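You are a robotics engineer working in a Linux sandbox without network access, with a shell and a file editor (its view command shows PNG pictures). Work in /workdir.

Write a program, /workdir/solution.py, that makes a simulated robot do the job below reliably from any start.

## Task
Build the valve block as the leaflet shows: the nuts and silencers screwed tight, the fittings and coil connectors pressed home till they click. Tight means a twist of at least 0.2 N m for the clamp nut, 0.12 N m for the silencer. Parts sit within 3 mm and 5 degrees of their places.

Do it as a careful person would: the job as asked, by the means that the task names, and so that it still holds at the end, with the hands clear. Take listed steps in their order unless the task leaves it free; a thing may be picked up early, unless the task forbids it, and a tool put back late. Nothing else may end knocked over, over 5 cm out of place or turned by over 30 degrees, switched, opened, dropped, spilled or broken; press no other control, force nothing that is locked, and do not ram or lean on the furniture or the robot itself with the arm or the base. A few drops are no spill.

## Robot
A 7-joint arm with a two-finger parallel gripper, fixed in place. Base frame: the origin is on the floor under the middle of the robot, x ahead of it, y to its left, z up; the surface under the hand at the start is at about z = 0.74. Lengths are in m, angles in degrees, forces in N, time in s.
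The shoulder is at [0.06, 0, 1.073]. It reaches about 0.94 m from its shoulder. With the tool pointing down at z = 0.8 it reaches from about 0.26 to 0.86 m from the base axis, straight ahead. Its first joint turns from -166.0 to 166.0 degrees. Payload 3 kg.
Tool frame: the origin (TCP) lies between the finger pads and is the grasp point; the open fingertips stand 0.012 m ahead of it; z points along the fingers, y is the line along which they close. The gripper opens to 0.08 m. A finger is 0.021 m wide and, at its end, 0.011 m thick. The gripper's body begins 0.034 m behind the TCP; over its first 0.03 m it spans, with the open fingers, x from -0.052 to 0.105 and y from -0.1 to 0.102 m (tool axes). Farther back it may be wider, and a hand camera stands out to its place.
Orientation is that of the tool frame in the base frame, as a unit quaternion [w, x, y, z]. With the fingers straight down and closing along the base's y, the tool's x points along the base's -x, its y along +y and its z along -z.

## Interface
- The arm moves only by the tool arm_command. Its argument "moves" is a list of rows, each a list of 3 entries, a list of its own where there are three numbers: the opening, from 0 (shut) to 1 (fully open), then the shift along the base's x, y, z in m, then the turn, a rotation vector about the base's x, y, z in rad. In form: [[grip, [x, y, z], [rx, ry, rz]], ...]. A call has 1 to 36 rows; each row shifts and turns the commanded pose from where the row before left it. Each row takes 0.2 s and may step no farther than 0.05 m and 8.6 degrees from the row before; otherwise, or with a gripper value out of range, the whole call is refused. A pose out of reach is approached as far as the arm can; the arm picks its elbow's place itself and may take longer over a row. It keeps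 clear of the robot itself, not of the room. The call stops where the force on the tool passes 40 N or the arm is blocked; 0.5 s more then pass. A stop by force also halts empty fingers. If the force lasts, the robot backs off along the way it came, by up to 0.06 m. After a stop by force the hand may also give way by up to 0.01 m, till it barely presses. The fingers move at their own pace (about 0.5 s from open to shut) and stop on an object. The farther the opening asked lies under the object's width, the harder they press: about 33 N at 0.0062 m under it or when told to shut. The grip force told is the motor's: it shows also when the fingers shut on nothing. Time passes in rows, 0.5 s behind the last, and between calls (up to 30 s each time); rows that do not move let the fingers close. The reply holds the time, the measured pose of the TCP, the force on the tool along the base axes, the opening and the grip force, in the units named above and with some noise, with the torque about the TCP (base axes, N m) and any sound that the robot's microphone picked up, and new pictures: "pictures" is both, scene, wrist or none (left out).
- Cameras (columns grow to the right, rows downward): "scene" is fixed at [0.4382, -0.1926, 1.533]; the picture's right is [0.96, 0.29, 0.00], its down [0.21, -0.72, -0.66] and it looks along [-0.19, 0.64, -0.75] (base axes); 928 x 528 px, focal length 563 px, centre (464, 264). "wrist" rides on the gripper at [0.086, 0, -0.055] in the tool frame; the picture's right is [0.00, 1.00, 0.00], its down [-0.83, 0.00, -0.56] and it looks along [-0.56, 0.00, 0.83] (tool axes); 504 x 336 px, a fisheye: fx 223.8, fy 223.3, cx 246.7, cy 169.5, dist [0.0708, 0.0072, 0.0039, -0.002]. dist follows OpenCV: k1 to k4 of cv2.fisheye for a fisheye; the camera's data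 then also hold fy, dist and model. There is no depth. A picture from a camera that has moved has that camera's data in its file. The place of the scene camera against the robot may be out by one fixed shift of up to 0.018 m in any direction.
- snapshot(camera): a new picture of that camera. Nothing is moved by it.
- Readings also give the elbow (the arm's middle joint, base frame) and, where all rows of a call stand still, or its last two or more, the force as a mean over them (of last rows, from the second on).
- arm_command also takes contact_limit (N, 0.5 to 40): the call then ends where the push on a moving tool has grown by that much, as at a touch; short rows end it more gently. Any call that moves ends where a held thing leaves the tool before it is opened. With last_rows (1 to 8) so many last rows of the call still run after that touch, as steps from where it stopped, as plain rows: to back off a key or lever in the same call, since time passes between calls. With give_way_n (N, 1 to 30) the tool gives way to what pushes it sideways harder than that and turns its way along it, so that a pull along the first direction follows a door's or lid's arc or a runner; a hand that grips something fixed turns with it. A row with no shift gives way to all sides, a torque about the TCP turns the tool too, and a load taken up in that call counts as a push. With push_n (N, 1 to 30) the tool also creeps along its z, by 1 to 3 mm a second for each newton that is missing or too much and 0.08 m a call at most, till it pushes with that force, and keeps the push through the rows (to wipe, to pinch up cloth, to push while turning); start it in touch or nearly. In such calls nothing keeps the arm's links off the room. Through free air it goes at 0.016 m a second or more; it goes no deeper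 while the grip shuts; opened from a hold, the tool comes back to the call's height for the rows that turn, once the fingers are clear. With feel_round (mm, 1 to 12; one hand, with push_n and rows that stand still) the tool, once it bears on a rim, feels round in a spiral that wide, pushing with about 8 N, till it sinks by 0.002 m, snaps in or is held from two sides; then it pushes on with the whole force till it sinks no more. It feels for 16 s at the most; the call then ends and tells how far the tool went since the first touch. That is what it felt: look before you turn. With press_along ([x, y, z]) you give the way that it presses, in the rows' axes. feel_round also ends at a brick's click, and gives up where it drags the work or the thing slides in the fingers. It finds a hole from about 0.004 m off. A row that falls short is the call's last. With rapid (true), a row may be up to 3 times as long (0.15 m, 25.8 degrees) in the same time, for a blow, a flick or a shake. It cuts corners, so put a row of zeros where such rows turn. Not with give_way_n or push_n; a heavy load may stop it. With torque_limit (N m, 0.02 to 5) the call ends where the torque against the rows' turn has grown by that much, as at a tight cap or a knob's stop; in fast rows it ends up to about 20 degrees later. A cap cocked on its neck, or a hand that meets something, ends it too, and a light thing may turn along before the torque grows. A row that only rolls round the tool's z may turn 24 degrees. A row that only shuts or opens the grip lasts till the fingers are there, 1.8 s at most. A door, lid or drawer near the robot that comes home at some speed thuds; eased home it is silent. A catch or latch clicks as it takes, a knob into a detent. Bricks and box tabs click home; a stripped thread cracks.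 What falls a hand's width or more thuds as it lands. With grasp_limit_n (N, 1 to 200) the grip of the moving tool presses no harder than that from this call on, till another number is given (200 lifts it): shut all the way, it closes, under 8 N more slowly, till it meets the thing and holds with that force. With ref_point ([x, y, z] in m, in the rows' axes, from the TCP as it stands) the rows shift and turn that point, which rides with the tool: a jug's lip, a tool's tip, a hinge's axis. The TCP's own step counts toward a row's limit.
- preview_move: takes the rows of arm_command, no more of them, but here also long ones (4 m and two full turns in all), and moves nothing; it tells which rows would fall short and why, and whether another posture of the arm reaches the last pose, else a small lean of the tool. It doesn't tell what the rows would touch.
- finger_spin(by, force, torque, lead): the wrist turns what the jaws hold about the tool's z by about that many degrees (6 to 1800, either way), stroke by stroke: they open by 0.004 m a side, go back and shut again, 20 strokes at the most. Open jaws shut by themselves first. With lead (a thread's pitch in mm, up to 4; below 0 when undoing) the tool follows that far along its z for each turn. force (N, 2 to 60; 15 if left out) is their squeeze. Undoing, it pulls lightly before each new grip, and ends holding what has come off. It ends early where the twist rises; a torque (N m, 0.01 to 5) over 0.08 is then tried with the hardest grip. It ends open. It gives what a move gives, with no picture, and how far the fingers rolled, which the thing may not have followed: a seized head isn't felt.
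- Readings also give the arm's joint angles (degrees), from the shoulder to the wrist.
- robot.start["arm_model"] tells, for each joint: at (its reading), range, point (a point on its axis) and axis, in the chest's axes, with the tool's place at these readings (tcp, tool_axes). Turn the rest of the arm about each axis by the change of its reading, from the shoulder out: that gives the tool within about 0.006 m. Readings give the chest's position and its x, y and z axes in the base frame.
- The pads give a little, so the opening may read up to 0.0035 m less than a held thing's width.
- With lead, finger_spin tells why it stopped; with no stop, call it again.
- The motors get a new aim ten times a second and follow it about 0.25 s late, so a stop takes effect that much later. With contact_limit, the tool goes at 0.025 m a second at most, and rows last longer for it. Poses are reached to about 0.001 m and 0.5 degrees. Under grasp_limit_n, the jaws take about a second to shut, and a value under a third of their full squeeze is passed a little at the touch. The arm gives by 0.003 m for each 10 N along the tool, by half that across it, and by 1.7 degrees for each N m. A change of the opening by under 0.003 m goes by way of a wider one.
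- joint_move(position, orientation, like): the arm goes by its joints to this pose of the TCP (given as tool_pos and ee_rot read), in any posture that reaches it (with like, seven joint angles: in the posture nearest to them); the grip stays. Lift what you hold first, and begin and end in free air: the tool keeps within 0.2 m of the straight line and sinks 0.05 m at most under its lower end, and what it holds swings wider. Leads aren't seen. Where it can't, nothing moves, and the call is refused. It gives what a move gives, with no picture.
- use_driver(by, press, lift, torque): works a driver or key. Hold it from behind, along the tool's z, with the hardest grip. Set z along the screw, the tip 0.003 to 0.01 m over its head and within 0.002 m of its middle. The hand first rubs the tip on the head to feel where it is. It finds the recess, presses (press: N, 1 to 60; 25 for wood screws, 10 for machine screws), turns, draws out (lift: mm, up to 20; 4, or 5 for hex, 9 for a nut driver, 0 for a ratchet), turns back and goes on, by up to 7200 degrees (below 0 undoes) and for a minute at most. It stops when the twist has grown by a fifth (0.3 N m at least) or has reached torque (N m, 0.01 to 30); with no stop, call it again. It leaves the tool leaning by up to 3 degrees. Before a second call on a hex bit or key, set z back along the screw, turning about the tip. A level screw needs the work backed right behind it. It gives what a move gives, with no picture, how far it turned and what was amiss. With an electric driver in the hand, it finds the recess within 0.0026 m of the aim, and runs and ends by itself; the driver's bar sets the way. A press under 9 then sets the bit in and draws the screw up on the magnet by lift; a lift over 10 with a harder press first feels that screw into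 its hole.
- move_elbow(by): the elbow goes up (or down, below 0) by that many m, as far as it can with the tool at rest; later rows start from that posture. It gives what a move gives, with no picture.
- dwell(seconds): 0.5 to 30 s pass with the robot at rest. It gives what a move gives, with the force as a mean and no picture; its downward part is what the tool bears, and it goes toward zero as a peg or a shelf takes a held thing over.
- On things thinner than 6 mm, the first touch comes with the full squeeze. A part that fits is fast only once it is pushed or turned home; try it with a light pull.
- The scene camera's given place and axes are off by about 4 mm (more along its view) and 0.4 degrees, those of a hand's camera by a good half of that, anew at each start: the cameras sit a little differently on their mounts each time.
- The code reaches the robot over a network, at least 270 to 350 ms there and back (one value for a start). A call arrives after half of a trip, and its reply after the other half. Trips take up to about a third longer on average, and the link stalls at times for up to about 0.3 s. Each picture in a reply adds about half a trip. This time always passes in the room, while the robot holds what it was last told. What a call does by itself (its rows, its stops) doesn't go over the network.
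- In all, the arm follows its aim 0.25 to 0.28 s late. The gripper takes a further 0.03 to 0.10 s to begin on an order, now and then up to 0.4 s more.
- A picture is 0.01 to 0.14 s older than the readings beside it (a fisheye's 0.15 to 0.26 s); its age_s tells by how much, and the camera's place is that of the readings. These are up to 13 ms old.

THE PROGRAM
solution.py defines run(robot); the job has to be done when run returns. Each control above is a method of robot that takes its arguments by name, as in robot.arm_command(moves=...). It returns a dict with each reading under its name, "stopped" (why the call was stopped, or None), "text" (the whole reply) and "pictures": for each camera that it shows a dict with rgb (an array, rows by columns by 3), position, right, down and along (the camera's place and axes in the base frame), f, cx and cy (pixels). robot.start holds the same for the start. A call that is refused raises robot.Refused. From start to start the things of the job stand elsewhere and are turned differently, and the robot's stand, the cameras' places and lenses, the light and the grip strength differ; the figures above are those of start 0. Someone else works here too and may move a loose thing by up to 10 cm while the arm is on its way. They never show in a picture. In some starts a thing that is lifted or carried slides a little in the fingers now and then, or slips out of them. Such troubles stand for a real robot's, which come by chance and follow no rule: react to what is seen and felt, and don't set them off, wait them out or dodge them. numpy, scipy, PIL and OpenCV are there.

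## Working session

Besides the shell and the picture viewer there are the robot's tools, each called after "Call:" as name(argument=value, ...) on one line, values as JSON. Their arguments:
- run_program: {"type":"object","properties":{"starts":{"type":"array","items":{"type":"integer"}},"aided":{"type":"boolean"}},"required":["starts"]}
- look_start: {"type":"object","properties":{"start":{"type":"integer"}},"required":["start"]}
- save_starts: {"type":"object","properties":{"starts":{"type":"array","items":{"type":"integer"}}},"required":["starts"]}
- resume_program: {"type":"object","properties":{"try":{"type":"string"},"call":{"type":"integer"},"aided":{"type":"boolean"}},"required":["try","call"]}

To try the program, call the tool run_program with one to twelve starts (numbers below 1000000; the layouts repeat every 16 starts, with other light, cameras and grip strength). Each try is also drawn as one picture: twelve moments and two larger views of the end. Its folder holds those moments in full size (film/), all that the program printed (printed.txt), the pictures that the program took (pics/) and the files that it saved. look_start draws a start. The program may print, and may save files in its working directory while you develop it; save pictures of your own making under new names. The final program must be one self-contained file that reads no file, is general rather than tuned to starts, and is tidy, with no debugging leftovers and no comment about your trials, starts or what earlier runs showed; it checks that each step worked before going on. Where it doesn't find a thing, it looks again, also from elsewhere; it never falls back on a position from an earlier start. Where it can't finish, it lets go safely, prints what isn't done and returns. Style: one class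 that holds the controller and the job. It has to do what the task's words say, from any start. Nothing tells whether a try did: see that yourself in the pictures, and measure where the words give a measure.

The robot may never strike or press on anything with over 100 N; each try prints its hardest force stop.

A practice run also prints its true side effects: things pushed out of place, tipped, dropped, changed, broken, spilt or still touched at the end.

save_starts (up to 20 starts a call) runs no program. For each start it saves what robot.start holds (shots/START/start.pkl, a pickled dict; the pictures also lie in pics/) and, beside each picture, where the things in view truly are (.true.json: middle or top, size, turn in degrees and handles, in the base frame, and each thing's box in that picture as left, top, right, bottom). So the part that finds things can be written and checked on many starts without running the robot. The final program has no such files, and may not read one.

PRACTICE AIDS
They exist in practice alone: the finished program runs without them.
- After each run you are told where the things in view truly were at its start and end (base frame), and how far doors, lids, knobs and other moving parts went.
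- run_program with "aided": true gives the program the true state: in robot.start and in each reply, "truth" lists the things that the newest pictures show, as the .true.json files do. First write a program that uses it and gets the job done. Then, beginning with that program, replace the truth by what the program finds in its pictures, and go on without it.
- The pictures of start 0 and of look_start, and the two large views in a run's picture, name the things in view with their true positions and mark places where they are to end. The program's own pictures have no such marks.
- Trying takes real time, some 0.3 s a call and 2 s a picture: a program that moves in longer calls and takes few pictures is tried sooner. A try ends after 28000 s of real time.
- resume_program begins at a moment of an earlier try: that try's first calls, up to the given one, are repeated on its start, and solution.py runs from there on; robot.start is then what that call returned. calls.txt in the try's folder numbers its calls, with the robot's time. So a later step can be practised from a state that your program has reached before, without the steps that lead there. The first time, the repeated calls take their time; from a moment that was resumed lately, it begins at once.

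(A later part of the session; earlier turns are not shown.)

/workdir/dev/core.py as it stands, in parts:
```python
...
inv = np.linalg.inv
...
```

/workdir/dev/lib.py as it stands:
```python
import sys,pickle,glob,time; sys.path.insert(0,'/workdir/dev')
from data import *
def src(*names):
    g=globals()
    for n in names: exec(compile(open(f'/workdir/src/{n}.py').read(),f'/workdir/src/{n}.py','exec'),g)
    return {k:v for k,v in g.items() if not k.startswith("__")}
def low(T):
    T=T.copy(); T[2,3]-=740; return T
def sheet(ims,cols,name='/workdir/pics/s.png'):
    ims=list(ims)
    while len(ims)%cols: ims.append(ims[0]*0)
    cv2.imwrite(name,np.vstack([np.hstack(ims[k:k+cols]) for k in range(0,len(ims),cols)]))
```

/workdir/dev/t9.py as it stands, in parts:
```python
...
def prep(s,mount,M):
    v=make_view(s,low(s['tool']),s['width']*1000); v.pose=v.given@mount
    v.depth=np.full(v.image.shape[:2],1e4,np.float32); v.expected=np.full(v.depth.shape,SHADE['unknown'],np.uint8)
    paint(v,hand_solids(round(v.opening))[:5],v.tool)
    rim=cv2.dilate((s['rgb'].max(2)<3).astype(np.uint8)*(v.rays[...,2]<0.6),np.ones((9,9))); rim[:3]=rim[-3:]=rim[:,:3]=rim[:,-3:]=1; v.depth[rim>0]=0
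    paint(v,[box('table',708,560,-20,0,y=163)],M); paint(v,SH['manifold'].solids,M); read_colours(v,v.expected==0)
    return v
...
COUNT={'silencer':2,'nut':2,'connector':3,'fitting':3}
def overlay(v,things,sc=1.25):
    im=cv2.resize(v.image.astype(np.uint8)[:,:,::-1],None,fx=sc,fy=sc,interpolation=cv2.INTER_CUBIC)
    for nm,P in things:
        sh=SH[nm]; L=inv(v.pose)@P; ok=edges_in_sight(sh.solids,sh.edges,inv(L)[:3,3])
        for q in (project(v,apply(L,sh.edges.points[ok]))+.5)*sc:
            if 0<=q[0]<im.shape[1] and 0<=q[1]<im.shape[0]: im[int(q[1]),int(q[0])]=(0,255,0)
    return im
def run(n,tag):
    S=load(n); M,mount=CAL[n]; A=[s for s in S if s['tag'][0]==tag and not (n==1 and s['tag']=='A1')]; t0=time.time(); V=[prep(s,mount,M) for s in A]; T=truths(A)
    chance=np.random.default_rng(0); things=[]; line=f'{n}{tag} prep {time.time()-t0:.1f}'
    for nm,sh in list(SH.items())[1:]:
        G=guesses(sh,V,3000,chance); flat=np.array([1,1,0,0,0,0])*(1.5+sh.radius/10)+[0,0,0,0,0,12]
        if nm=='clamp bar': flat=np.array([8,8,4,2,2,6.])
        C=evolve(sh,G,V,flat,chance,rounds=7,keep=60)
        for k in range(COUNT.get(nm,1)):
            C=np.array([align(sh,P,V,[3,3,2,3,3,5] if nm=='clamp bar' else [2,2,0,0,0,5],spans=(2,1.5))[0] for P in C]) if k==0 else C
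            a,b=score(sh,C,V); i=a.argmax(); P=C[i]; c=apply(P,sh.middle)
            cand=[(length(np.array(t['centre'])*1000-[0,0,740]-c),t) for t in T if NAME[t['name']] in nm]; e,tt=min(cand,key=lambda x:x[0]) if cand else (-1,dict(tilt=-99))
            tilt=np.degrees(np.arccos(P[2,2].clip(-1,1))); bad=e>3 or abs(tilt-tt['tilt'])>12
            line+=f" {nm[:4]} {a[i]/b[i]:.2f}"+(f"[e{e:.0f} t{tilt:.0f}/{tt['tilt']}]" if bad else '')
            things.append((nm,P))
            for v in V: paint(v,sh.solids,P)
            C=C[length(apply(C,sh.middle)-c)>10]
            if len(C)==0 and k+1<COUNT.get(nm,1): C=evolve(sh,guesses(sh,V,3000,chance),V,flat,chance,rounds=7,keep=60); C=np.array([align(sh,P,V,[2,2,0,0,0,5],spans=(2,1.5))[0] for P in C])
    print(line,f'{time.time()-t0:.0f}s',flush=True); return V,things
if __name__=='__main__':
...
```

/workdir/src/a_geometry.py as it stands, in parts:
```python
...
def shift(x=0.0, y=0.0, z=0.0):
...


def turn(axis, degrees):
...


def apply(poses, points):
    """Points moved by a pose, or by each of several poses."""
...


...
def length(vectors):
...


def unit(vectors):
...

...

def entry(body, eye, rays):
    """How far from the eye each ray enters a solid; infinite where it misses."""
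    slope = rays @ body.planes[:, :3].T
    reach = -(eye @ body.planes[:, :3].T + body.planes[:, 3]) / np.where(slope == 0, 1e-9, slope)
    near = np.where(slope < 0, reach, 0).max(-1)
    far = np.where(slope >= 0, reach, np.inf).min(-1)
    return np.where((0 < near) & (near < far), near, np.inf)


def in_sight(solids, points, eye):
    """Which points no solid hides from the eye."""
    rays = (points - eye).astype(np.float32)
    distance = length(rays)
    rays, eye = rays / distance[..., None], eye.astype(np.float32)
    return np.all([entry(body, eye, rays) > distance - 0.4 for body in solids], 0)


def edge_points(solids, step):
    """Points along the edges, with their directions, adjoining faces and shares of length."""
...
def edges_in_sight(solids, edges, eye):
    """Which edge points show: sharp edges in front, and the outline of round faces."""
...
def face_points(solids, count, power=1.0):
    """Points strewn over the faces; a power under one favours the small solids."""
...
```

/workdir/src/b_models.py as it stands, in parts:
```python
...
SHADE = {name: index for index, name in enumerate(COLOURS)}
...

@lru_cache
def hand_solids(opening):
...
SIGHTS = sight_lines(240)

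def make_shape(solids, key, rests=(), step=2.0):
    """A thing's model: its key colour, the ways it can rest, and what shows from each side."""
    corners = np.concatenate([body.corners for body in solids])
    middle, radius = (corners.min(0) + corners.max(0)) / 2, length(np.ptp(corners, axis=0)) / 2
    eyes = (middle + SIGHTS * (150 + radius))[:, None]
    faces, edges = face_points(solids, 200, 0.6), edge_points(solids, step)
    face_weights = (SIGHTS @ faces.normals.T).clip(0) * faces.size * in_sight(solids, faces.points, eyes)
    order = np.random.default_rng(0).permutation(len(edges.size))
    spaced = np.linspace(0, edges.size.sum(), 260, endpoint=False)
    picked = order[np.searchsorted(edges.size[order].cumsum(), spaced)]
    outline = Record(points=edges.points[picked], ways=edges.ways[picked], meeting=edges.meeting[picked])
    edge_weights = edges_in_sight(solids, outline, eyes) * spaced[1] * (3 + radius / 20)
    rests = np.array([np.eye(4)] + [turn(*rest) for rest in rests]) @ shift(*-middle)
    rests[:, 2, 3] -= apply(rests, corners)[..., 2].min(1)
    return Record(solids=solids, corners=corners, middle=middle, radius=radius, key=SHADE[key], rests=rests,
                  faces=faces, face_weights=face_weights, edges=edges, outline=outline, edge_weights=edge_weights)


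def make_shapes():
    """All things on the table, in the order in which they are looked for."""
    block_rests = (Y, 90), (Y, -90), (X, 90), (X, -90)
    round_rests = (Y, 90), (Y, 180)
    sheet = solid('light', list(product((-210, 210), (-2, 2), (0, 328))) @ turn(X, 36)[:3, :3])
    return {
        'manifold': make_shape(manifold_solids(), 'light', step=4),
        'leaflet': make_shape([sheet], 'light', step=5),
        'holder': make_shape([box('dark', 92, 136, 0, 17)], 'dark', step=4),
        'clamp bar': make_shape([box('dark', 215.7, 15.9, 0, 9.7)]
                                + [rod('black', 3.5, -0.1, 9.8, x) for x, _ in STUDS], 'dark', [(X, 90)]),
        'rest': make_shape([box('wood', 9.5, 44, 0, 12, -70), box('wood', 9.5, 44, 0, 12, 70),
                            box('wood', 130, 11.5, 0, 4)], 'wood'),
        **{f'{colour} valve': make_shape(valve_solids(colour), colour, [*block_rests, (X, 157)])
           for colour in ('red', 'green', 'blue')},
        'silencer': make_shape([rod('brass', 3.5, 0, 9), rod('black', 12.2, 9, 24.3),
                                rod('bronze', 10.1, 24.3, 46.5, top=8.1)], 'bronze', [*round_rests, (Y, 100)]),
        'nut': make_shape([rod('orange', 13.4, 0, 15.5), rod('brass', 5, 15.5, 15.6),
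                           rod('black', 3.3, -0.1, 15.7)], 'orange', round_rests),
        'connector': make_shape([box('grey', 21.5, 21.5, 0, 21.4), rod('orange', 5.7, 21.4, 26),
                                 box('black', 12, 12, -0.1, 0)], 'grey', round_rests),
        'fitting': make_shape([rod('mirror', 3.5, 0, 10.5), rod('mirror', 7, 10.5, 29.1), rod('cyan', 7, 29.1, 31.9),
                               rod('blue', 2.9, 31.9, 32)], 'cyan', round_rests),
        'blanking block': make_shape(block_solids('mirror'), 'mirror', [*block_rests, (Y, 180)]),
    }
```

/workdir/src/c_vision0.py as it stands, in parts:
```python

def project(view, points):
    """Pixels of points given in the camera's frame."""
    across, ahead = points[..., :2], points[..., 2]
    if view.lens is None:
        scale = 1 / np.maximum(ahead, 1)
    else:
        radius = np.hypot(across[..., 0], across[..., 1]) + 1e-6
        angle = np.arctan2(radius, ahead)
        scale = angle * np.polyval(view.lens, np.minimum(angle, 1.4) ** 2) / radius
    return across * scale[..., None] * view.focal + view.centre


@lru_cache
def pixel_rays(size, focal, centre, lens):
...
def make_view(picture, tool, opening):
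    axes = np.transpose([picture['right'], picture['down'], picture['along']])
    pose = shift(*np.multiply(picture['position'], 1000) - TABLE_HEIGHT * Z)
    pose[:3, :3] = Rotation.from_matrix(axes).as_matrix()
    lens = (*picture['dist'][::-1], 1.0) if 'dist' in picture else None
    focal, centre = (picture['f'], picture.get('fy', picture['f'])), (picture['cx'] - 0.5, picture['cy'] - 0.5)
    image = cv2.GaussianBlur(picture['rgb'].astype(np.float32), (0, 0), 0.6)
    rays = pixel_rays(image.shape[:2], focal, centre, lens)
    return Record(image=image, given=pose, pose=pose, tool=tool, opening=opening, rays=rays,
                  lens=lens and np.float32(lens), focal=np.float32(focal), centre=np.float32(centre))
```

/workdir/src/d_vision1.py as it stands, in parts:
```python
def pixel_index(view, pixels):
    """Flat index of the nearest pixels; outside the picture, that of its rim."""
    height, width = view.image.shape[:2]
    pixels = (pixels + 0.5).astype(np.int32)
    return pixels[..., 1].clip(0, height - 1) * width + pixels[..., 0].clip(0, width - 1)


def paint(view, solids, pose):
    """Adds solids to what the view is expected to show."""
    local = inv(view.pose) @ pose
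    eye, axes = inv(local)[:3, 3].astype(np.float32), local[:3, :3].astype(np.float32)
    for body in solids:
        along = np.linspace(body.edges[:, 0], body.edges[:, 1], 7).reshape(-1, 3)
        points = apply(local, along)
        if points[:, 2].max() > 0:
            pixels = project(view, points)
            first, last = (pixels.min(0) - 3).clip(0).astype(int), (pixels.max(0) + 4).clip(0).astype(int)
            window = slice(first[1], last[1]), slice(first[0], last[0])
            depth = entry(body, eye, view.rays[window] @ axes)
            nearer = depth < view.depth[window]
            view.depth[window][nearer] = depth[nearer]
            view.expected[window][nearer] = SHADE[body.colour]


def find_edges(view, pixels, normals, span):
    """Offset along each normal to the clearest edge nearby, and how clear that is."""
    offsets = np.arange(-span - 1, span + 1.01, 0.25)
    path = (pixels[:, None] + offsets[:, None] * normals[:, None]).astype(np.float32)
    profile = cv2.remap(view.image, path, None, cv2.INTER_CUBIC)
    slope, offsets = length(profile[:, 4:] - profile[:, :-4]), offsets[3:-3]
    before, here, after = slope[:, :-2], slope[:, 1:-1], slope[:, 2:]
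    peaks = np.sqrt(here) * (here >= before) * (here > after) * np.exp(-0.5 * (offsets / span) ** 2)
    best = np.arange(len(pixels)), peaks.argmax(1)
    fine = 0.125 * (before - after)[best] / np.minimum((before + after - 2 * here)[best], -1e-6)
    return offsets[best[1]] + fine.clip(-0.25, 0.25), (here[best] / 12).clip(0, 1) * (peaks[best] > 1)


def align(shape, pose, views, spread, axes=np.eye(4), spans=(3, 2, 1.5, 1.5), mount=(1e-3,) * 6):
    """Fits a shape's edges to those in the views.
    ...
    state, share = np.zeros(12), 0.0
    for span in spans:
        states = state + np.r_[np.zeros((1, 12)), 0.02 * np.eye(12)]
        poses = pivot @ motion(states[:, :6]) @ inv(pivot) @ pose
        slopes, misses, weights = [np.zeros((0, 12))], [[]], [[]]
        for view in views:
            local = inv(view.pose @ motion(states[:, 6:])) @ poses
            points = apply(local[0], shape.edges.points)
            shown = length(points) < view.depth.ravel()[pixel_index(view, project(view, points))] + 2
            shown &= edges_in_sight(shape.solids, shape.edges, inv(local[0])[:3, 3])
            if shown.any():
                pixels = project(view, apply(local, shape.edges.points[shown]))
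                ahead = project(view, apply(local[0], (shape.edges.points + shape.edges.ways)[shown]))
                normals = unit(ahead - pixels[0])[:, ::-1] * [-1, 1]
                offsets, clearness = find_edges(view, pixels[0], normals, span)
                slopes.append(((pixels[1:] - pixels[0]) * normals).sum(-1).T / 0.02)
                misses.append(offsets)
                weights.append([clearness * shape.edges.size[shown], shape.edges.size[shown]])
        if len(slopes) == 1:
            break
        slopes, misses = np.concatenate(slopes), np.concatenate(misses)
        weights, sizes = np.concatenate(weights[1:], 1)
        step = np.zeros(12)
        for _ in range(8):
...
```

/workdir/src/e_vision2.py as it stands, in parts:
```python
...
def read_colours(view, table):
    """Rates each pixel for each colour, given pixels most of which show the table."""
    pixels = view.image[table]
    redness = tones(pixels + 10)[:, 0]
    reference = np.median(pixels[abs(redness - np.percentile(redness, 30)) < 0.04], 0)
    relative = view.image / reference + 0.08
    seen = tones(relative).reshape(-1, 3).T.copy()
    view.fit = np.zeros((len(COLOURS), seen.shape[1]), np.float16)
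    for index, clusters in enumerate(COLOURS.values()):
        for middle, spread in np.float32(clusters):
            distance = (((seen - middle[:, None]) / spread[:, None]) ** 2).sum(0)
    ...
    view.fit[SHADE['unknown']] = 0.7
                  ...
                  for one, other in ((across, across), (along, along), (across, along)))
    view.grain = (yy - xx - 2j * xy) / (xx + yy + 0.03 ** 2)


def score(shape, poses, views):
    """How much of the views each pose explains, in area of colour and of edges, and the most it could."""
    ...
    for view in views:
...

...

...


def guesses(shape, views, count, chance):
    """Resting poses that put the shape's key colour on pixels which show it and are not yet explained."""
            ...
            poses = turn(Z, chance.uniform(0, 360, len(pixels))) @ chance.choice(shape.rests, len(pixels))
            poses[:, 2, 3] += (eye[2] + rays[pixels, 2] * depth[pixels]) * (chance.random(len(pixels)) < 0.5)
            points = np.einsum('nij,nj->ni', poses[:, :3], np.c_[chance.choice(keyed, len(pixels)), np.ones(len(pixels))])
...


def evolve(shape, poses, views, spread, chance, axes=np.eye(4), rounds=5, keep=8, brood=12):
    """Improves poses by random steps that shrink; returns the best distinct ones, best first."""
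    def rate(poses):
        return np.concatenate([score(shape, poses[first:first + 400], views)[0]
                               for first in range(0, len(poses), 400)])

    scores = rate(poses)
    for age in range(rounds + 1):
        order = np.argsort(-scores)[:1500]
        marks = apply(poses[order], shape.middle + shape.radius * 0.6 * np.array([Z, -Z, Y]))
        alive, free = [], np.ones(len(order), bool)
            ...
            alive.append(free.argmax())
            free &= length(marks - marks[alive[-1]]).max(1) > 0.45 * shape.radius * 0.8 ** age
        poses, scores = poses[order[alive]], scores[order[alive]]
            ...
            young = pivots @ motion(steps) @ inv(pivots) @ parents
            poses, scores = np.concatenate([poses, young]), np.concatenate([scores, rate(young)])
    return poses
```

View /workdir/pics/s.png

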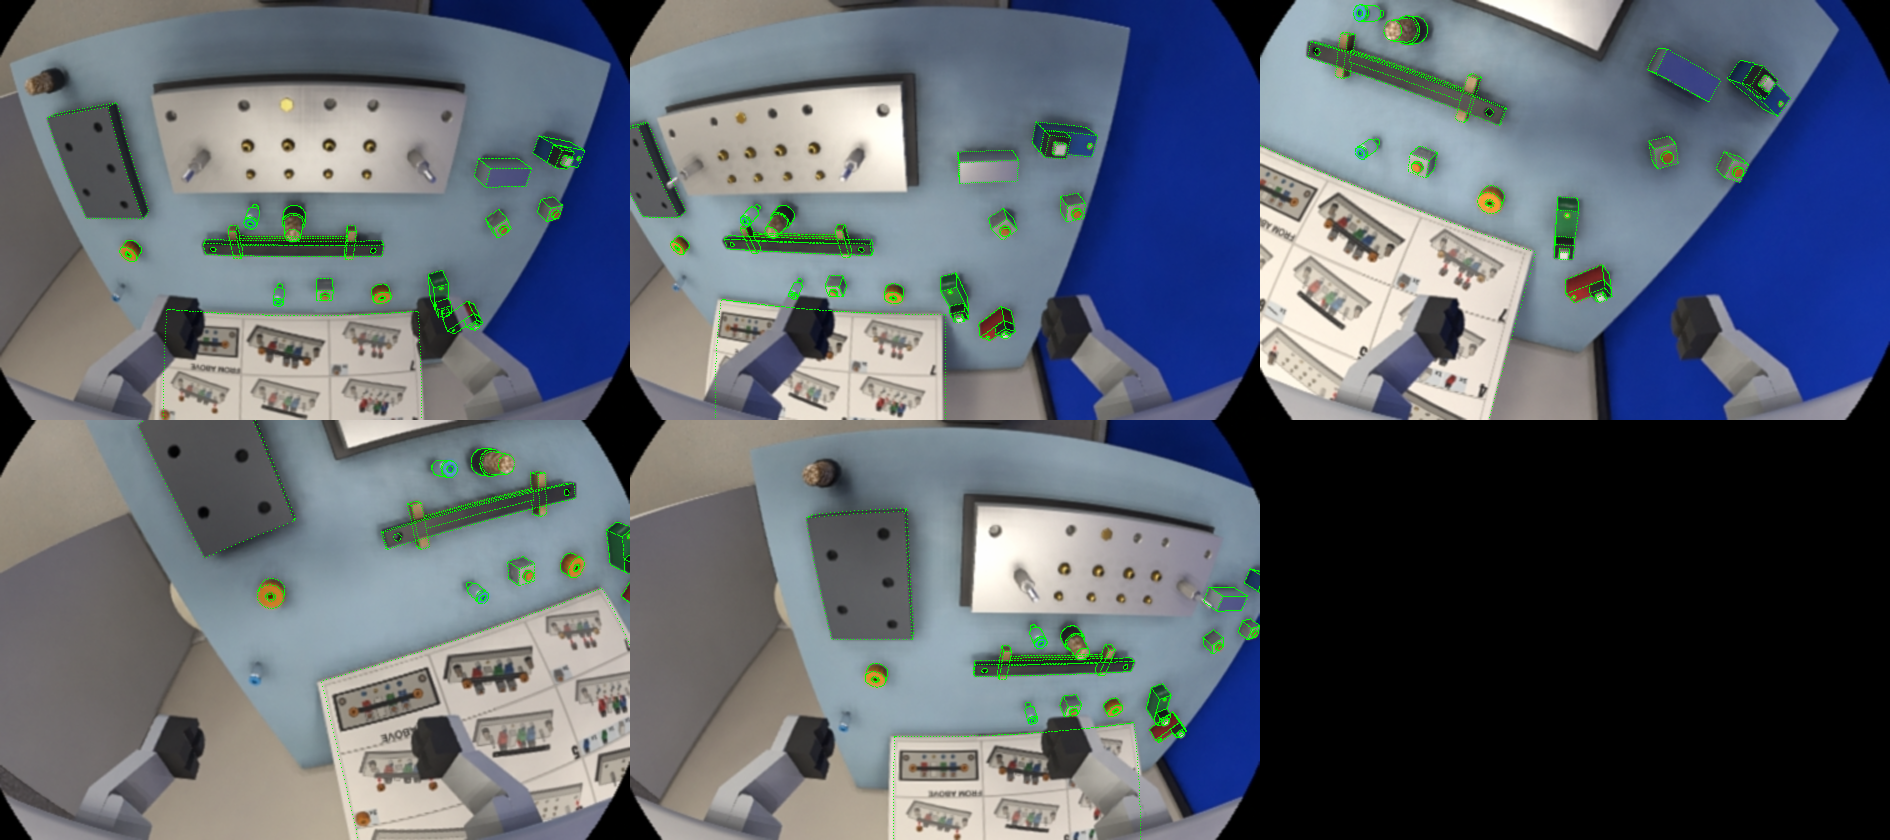

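```bash
cd /workdir; python3 - <<'E'
s=open('src/b_models.py').read()
a=s.index('def make_shape('); b=s.index('def make_shapes')
s=s[:a]+'''def draw_lots(weights, count=200):
    """For each row of weights, indices drawn by weight so that any first few are spread evenly."""
    lots = (0.5 + np.arange(count) * 0.618034) % 1
    return np.array([np.searchsorted(row, lots * row[-1]) for row in weights.cumsum(1)])


def make_shape(solids, key, rests=(), step=2.0, is_round=False):
    """A thing's model: its key colour, the ways it can rest, and probes on what shows from each side."""
    corners = np.concatenate([body.corners for body in solids])
    middle, half = (corners.min(0) + corners.max(0)) / 2, np.ptp(corners, axis=0) / 2
    eyes = (middle + SIGHTS * (150 + length(half)))[:, None]
    faces, edges = face_points(solids, 500, 0.6), edge_points(solids, step)
    areas = (SIGHTS @ faces.normals.T).clip(0) * faces.size * in_sight(solids, faces.points, eyes)
    lengths = np.concatenate([edges_in_sight(solids, edges, some) for some in np.split(eyes, 8)]) * edges.size
    spots, lines = draw_lots(areas), draw_lots(lengths)
    probes = np.stack([faces.points[spots], edges.points[lines], (edges.points + edges.ways)[lines]], 1)
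    rests = np.array([np.eye(4)] + [turn(*rest) for rest in rests]) @ shift(*-middle)
    rests[:, 2, 3] -= apply(rests, corners)[..., 2].min(1)
    return Record(solids=solids, corners=corners, middle=middle, radius=length(half), is_round=is_round,
                  marks=middle + np.outer([1, -1], Z * length(half) if is_round else half),
                  faces=faces, edges=edges, key=SHADE[key], rests=rests,
                  probes=np.moveaxis(probes, -1, 1).astype(np.float32), probe_colours=faces.colour[spots],
                  worth=np.c_[areas.sum(1), lengths.sum(1) * (3 + length(half) / 20)])


'''+s[b:]
s=s.replace("[*round_rests, (Y, 100)]),","[*round_rests, (Y, 100)], is_round=True),").replace("'orange', round_rests),","'orange', round_rests, is_round=True),").replace("'cyan', round_rests),","'cyan', round_rests, is_round=True),")
open('src/b_models.py','w').write(s)

s=open('src/c_vision0.py').read()
a=s.index('def project'); b=s.index('@lru_cache')
s=s[:a]+'''def project(view, points):
    """Pixels, as column + 1j * row, of points given in the camera's frame."""
    right, below, ahead = np.moveaxis(points, -1, 0)
    if view.lens is None:
        scale = 1 / np.maximum(ahead, 1)
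    else:
        radius = np.sqrt(right * right + below * below) + 1e-6
        angle = np.minimum(np.arctan2(radius, ahead), 1.6)
        scale = angle * np.polyval(view.lens, angle * angle) / radius
    return right * scale * view.focal[0] + view.centre[0] + 1j * (below * scale * view.focal[1] + view.centre[1])


'''+s[b:]
s=s.replace("lens=lens and np.float32(lens), focal=np.float32(focal), centre=np.float32(centre))","lens=lens and np.float32(lens), focal=focal, centre=centre)")
open('src/c_vision0.py','w').write(s)

s=open('src/d_vision1.py').read()
s=s.replace("""    pixels = (pixels + 0.5).astype(np.int32)
    return pixels[..., 1].clip(0, height - 1) * width + pixels[..., 0].clip(0, width - 1)""","""    rows, columns = (pixels.imag + 0.5).astype(np.int32), (pixels.real + 0.5).astype(np.int32)
    return rows.clip(0, height - 1) * width + columns.clip(0, width - 1)""")
s=s.replace("""            first, last = (pixels.min(0) - 3).clip(0).astype(int), (pixels.max(0) + 4).clip(0).astype(int)
            window = slice(first[1], last[1]), slice(first[0], last[0])
""","""            window = tuple(slice(max(int(line.min()) - 3, 0), max(int(line.max()) + 4, 0))
                           for line in (pixels.imag, pixels.real))
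""")
s=s.replace("""    path = (pixels[:, None] + offsets[:, None] * normals[:, None]).astype(np.float32)
    profile = cv2.remap(view.image, path, None, cv2.INTER_CUBIC)""","""    path = pixels[:, None] + offsets * normals[:, None]
    profile = cv2.remap(view.image, np.float32(path.real), np.float32(path.imag), cv2.INTER_CUBIC)""")
s=s.replace("""                normals = unit(ahead - pixels[0])[:, ::-1] * [-1, 1]
""","""                normals = 1j * np.exp(1j * np.angle(ahead - pixels[0]))
""").replace("((pixels[1:] - pixels[0]) * normals).sum(-1).T / 0.02","((pixels[1:] - pixels[0]) / normals).real.T / 0.02")
s=s.replace("project(view, points))] + 2","project(view, points))] - 0.5")
open('src/d_vision1.py','w').write(s)

s=open('src/e_vision2.py').read()
a=s.index('def score'); b=s.index('def guesses')
s=s[:a]+'''def score(shape, poses, views, count=200):
    """How much of the views each pose explains, in colour and in edges, and the most it could."""
    total, possible = np.zeros((2, len(poses)))
    for view in views:
        local = (inv(view.pose) @ poses).astype(np.float32)
        middle = apply(local, shape.middle)
        rows = np.flatnonzero(middle[:, 2] + shape.radius > 0.4 * length(middle))
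        local, middle = local[rows, :3], middle[rows]
        sight = (-(middle[:, None] @ local[..., :3])[:, 0] @ SIGHTS.T).argmax(1)
        points = local[..., :3] @ shape.probes[sight, ..., :count].reshape(-1, 3, 3 * count) + local[..., 3:]
        pixels = project(view, points.swapaxes(1, 2)).reshape(-1, 3, count)
        index = pixel_index(view, pixels[:, :2])
        distance = np.sqrt((points[..., :2 * count] ** 2).sum(1)).reshape(-1, 2, count)
        weights = (distance < view.depth.take(index) - 0.5) / count
        weights *= (shape.worth[sight] * (200 / length(middle)).clip(max=1.5)[:, None])[..., None]
        spots, ways = index[:, 0], pixels[:, 2] - pixels[:, 1]
        gains = view.fit[shape.probe_colours[sight, :count], spots] - view.fit[view.expected.take(spots), spots]
        agreement = (view.grain.take(index[:, 1]) * ways.conj() / (ways + 1e-6)).real
        total[rows] += (weights[:, 0] * gains + weights[:, 1] * agreement).sum(1)
        possible[rows] += weights.sum((1, 2))
    return total, possible


'''+s[b:]
s=s.replace("""    def rate(poses):
        return np.concatenate([score(shape, poses[first:first + 400], views)[0]
                               for first in range(0, len(poses), 400)])

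    scores = rate(poses)
""","""    scores = score(shape, poses, views, 32)[0]
""").replace("rate(young)","score(shape, young, views, 32)[0]").replace("shape.middle + shape.radius * 0.6 * np.array([Z, -Z, Y])","shape.marks").replace("0.45 * shape.radius * 0.8 ** age","0.6 * shape.radius * 0.85 ** age")
s=s.replace("view.grain = (yy - xx - 2j * xy) / (xx + yy + 0.03 ** 2)","view.grain = ((yy - xx - 2j * xy) / (xx + yy + 0.03 ** 2)).astype(np.complex64)")
s=s.replace("(eye[2] + rays[pixels, 2] * depth[pixels]) * (chance","(eye[2] + rays[pixels, 2] * depth[pixels]).clip(0) * (chance")
open('src/e_vision2.py','w').write(s)

s=open('dev/t9.py').read()
s=s.replace("box('table',708,560,-20,0,y=163)","box('table',708,560,-20,-3,y=163)")
a=s.index("        G=guesses"); b=s.index("            a,b=score")
s=s[:a]+'''        flat=np.array([1,1,0,0,0,0])*(1.5+sh.radius/10)+[0,0,0,0,0,12]
        if nm=='clamp bar': flat=np.array([8,8,4,2,2,6.])
        for k in range(COUNT.get(nm,1)):
            G=guesses(sh,V,2000,chance)
            if len(G)==0: line+=' none '+nm; continue
            C=evolve(sh,G,V,flat,chance,rounds=7,keep=50)
            C=C[np.argsort(-score(sh,C,V)[0])[:3]]
            C=np.array([align(sh,P,V,[3,3,2,3,3,5] if nm=='clamp bar' else [2,2,0,0,0,5],spans=(2,1.5) if sh.radius<60 else (6,3,2))[0] for P in C])
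'''+s[b:]
a=s.index("            C=C[length(apply"); b=s.index("    print(line")
s=s[:a]+s[b:]
s=s.replace("for u,v in","for u,v in").replace("for q in (project(v,apply(L,sh.edges.points[ok]))+.5)*sc:\n            if 0<=q[0]<im.shape[1] and 0<=q[1]<im.shape[0]: im[int(q[1]),int(q[0])]=(0,255,0)","for q in (project(v,apply(L,sh.edges.points[ok]))+.5+.5j)*sc:\n            if 0<=q.real<im.shape[1] and 0<=q.imag<im.shape[0]: im[int(q.imag),int(q.real)]=(0,255,0)")
open('dev/t9.py','w').write(s)
E
cd dev; export OMP_NUM_THREADS=1; python3 -m cProfile -s tottime t9.py "[0]" A | head -22
```

```text
shapes 8.533097743988037
0A prep 0.7 leaf 0.53[e-1 t0/-99] hold 0.85 clam 0.67[e1 t111/0] rest 0.56 red  0.62 gree 0.68 blue 0.69 sile 0.72 sile 0.69 nut 0.72 nut 0.71 conn 0.57 conn 0.60 conn 0.60 fitt 0.40 fitt 0.42 fitt 0.31 blan 0.65 6s
         1087115 function calls (1072483 primitive calls) in 15.737 seconds

   Ordered by: internal time

   ncalls  tottime  percall  cumtime  percall filename:lineno(function)
    32130    5.107    0.000    5.107    0.000 {method 'reduce' of 'numpy.ufunc' objects}
     3400    4.070    0.001    8.369    0.002 a_geometry.py:92(entry)
      180    1.339    0.007    2.711    0.015 e_vision2.py:35(score)
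     3144    0.615    0.000    0.935    0.000 c_vision0.py:3(project)
       18    0.463    0.026    0.630    0.035 e_vision2.py:58(guesses)
        5    0.215    0.043    0.361    0.072 e_vision2.py:16(read_colours)
     3152    0.197    0.000    0.242    0.000 _polynomial_impl.py:711(polyval)
    64/61    0.177    0.003    0.187    0.003 {built-in method _imp.create_dynamic}
      794    0.163    0.000    6.140    0.008 a_geometry.py:121(edges_in_sight)
      807    0.154    0.000    8.364    0.010 a_geometry.py:101(in_sight)
       54    0.146    0.003    1.308    0.024 d_vision1.py:40(align)
     3499    0.143    0.000    0.159    0.000 a_geometry.py:41(apply)
     2705    0.140    0.000    0.140    0.000 {method 'take' of 'numpy.ndarray' objects}
      537    0.118    0.000    0.304    0.001 d_vision1.py:27(find_edges)
      718    0.112    0.000    0.112    0.000 {method 'read' of '_io.BufferedReader' objects}
```

```bash
cd /workdir; python3 - <<'E'
s=open('src/a_geometry.py').read()
a=s.index('def entry'); b=s.index('def in_sight')
s=s[:a]+'''def entry(body, eye, rays):
    """How far from the eye each ray enters a solid; infinite where it misses."""
    near, far = np.zeros(rays.shape[:-1], np.float32), np.full(rays.shape[:-1], np.inf, np.float32)
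    flat = rays.reshape(-1, 3)
    for plane in body.planes:
        slope = (flat @ plane[:3]).reshape(near.shape) + np.float32(1e-12)
        reach = -(eye @ plane[:3] + plane[3]) / slope
        near = np.maximum(near, reach * (slope < 0))
        far = np.where(slope > 0, np.minimum(far, reach), far)
    return np.where((0 < near) & (near < far), near, np.inf)


'''+s[b:]
open('/tmp/a1.py','w').write(s)
s=s[:a]+'''def entry(body, eye, rays):
    """How far from the eye each ray enters a solid; infinite where it misses."""
    slope = np.tensordot(body.planes[:, :3], rays, (1, -1)) + np.float32(1e-12)
    eye = np.reshape(eye, (1,) * (rays.ndim - eye.ndim) + eye.shape)
    reach = -np.moveaxis(eye @ body.planes[:, :3].T + body.planes[:, 3], -1, 0) / slope
    near, far = (reach * (slope < 0)).max(0), (reach + np.float32(1e20) * (slope < 0)).min(0)
    return np.where((0 < near) & (near < far), near, np.inf)


'''+s[s.index('def in_sight'):]
open('src/a_geometry.py','w').write(s)
s=open('dev/t9.py').read()
s=s.replace("flat=np.array([8,8,4,2,2,6.])","flat=np.array([8,8,4,0,0,6.])")
s=s.replace("""            C=C[np.argsort(-score(sh,C,V)[0])[:3]]
""","""            best=C[score(sh,C,V)[0].argmax()]; c=apply(best,sh.middle); floor=max(apply(best,sh.corners)[:,2].min(),0)
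            main=max(best[:3,:3].T*np.ptp(sh.corners,axis=0)[:,None],key=lambda a:length(a[:2])); 
            ax=best[:3,:3].T[length(best[:2,:3].T).argmax()]; yaw=np.degrees(np.arctan2(ax[1],ax[0]))
            var=(shift(c[0],c[1],floor)@turn(Z,yaw+90*np.arange(4))[:,None]@sh.rests).reshape(-1,4,4)
            C=evolve(sh,np.r_[C,var],V,flat*.3,chance,rounds=3,keep=20)
            C=C[np.argsort(-score(sh,C,V)[0])[:4]]
""")
s=s.replace("""            a,b=score(sh,C,V); i=a.argmax(); P=C[i];""","""            a,b=score(sh,C,V); i=a.argmax(); P=C[i]
            if sh.radius<40 or nm=='clamp bar':
                F=evolve(sh,C,V,np.array([2,2,3,12,12,6]) if sh.radius<40 else np.array([1,1,3,3,3,1]),chance,rounds=4,keep=4,brood=40)
                F=align(sh,F[0],V,[2,2,2,5,5,5],spans=(2,1.5))[0]; a2,b2=score(sh,F[None],V)
                if a2[0]>a[i]+.05*b[i]: line+=f' free{a[i]/b[i]:.2f}'; P=F; a[i]=a2[0]; b[i]=b2[0]
            pass;""")
open('dev/t9.py','w').write(s)
E
cd dev; export OMP_NUM_THREADS=1; (python3 t9.py "range(16)" A > /tmp/A.txt &  python3 t9.py "range(16)" B > /tmp/B.txt; wait); cat /tmp/A.txt /tmp/B.txt | sed 's/\[e-1 t0\/-99\]//; s/0\.\([0-9][0-9]\)/\1/g; s/prep [0-9.]*//'
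```

```text
shapes 5.4584879875183105
0A  leaf 53 hold 85 clam 80 rest 57 red  62 gree 68 blue 69 sile 72 sile 69 nut 72 nut 73 conn 56 conn 60 conn 60 fitt 40 fitt 40 fitt 32 blan 65 9s
1A  leaf 46 hold 83 clam 76[e4 t6/5] rest 75 red  76 gree 71 blue 61 sile 62 sile 58 nut 72 nut 77 conn 55 conn 57 conn 61 fitt 45 fitt 43 fitt 61 blan 55[e457 t0/0] 8s
2A  leaf 51 hold 80 clam 81 rest 72 red  70 gree 60 blue 69 sile 66 sile 65 nut 75 nut 66 conn 51 conn 52 conn 55 fitt 43 fitt 42 fitt 38 blan 66 8s
3A  leaf 57 hold 81 clam 79 rest 58 red  73 gree 79 blue 70 sile 70 sile 68 nut 73 nut 69 conn 58 conn 63 conn 52 fitt 40 fitt 48 fitt 25 blan 61 9s
4A  leaf 51 hold 84 clam 77[e2 t27/6] rest 71 red  65 gree 72 blue 61 sile 68 sile 62 nut 75 nut 72 conn 59 conn 63 conn 55 fitt 48 fitt 41 fitt 33 blan 51[e0 t180/0] 9s
5A  leaf 56 hold 83 clam 80 rest 64 red  76 gree 70 blue 72 sile 64 sile 63 nut 74 nut 69 conn 63 conn 66 conn 60 fitt 58 fitt 51 fitt 44 blan 66 10s
6A  leaf 55 hold 85 free78 clam 80 rest 79 red  69 gree 68 blue 65 sile 65 sile 59 nut 71 nut 70 conn 57 conn 50[e4 t180/0] conn 37[e71 t180/0] fitt 54 fitt 52 fitt 43 blan 59[e1 t180/0] 11s
7A  leaf 51 hold 80 clam 79[e3 t26/6] rest 68 red  72 gree 66 blue 67 sile 64 sile 71 nut 71 nut 70 conn 61 conn 63 conn 49[e4 t90/0] fitt 42 fitt 42 fitt 45[e1 t180/0] blan 53[e1 t180/0] 10s
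8A  leaf 54 hold 82 clam 71[e1 t62/5] rest 77 red  71 gree 71 blue 72 sile 65 sile 67 nut 71 nut 73 conn 61 conn 63 conn 66 fitt 56 fitt 45 fitt 61 blan 44[e1 t180/0] 8s
9A  leaf 54 hold 82 clam 77 rest 54 red  73 gree 65 blue 54 sile 62 free18 sile 34[e523 t19/0] nut 72 nut 70 conn 51 conn 60 conn 51[e2 t180/0] fitt 36 fitt 43 fitt 62 blan 50[e0 t180/0] 9s
10A  leaf 58 hold 85 clam 64[e15 t0/0] rest 47[e-1 t0/-99] red  71 gree 69 blue 62 sile 67 sile 67 nut 76 nut 69 conn 66 conn 56 conn 59 fitt 39 fitt 48 fitt 46 blan 52[e1 t180/0] 10s
11A  leaf 54 hold 81 clam 75 rest 71 red  63 gree 68 blue 65 sile 62 sile 60 nut 80 nut 70 conn 63 conn 48[e3 t90/0] conn 56 fitt 44 fitt 54 free35 fitt 35 blan 62 10s
12A  leaf 44 hold 84 clam 67[e14 t16/3] rest 66 red  69 gree 69 blue 71 sile 73 sile 67 nut 75 nut 76 conn 60 conn 60 conn 57 fitt 40 fitt 39 free38 fitt 44[e63 t92/0] blan 53[e1 t180/0] 10s
13A  leaf 55 hold 83 clam 80 rest 61 red  70 gree 72 blue 63 sile 71 sile 61 nut 74 nut 73 conn 65 conn 59 conn 56 fitt 46 fitt 56 free47 fitt 39 blan 53[e0 t180/0] 9s
14A  leaf 57 hold 81 clam 80 rest 58 red  63 gree 71 blue 68 sile 65 sile 65 nut 74 nut 70 conn 56 conn 48[e3 t90/0] conn 47[e3 t90/0] fitt 42 fitt 55 fitt 36 blan 55[e0 t180/0] 9s
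15A  leaf 56 hold 85 clam 74[e6 t7/0] rest 61 red  69 gree 69 blue 66 sile 64 sile 62 nut 72 nut 77 conn 65 conn 57 conn 57 fitt 40 fitt 44 fitt 42 blan 53[e1 t180/0] 8s
shapes 5.8662004470825195
0B  leaf 53 hold 84 clam 80 rest 57 red  63 gree 67 blue 68 sile 72 sile 69 nut 72 nut 71 conn 58 conn 61 conn 58 fitt 43 fitt 40 fitt 29[e2 t180/0] blan 64 10s
1B  leaf 59 hold 80 clam 79 rest 75 red  74 gree 69 blue 59 sile 52 sile 56 nut 71[e0 t0/180] nut 76 conn 52[e3 t90/90] conn 57 conn 60 fitt 42 fitt 41 fitt 51 blan 48[e1 t180/0] 10s
2B  leaf 49 hold 81 clam 80 rest 73 red  69 gree 59 blue 66 sile 67 sile 64 nut 77 nut 66 conn 58 conn 50 conn 50 fitt 42 fitt 41 free27 fitt 32 blan 66 7s
3B  leaf 58 hold 82 clam 80 rest 62 red  73 gree 78 blue 71 sile 69 sile 70 nut 73 nut 70 conn 64 conn 65 conn 52 fitt 45 fitt 28 fitt 19[e555 t90/0] blan 60 8s
4B  leaf 50 hold 84 clam 78 rest 71 red  66 gree 72 blue 62 sile 66 sile 62 nut 69 nut 71 conn 59 conn 65 conn 56 fitt 40 fitt 39 fitt 34 blan 53[e4 t90/0] 11s
5B  leaf 57 hold 83 clam 66[e14 t4/0] rest 64 red  76 gree 70 blue 73 sile 64 sile 57 free55 nut 67[e0 t26/152] nut 70 conn 65 conn 61[e3 t90/90] conn 61 fitt 58 fitt 37 fitt 46 blan 65 9s
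6B  leaf 47 hold 85 free74 clam 73 rest 79 free61 red  71 gree 69 blue 65 sile 65 sile 59 nut 71 nut 70 conn 58 conn 60 conn 35[e71 t180/0] fitt 54 fitt 55 fitt 42 blan 59[e1 t180/0] 9s
7B  leaf 53 hold 80 clam 71[e17 t25/6] rest 68 red  68 gree 67 blue 63 sile 64 sile 65 nut 71 nut 71 conn 57 conn 62 conn 52 fitt 41 fitt 43[e1 t180/0] free26 fitt 36 blan 52[e1 t180/0] 9s
8B  leaf 33 hold 81 clam 75 rest 75 red  66 gree 68 blue 70 sile 56 sile 67 nut 69 free26 nut 31[e146 t8/0] conn 59 conn 59[e3 t90/0] conn 36[e5 t180/0] fitt 46 fitt 37 fitt 58 blan 39[e442 t90/0] 9s
9B  leaf 58 hold 83 clam 69[e1 t97/0] rest 49 red  73 gree 65 blue 54 sile 54 free20 sile 34[e220 t51/0] nut 71 nut 65[e6 t0/0] conn 60 conn 48 conn 58 fitt 32 fitt 62 fitt 37 blan 49[e1 t180/0] 9s
10B  leaf 55 hold 85 clam 78 rest 47[e-1 t0/-99] red  71 gree 69 blue 63 sile 58 sile 61 nut 75 nut 70 conn 66 conn 61 conn 50[e3 t90/0] free38 fitt 44[e39 t91/90] fitt 38 fitt 50 blan 53[e0 t180/0] 9s
11B  leaf 54 hold 81 clam 75 rest 70 red  62 gree 68 blue 66 sile 60 sile 60 nut 72 nut 79 conn 63 conn 48[e3 t90/0] conn 50[e4 t180/0] fitt 45 fitt 54 free33 fitt 36 blan 53[e4 t90/0] 9s
12B  leaf 39 hold 85 clam 64[e16 t12/3] rest 70 red  69 gree 67 free62 blue 63 sile 74 sile 61 nut 75 nut 76 conn 53[e3 t90/0] conn 60 conn 49[e3 t90/0] fitt 43 fitt 40 free33 fitt 42[e66 t161/0] blan 56[e292 t180/0] 10s
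13B  leaf 55 hold 83 clam 74[e1 t131/0] rest 59 red  70 gree 72 blue 62 sile 70 sile 62 nut 72 nut 72 conn 66 conn 61 conn 58 fitt 47 fitt 53 free45 fitt 37 blan 59 9s
14B  leaf 56 hold 81 clam 80 rest 57 red  62 gree 71 blue 67 sile 64 sile 63 nut 69 nut 69 conn 50[e3 t90/0] conn 53 conn 49[e3 t90/0] fitt 44 fitt 53 fitt 35 blan 59 9s
15B  leaf 55 hold 85 clam 81 rest 61 red  70 gree 69 blue 66 sile 59 sile 56 nut 77 nut 68 conn 65 conn 57 conn 59 fitt 42 fitt 42 free33 fitt 36 blan 63 8s
```

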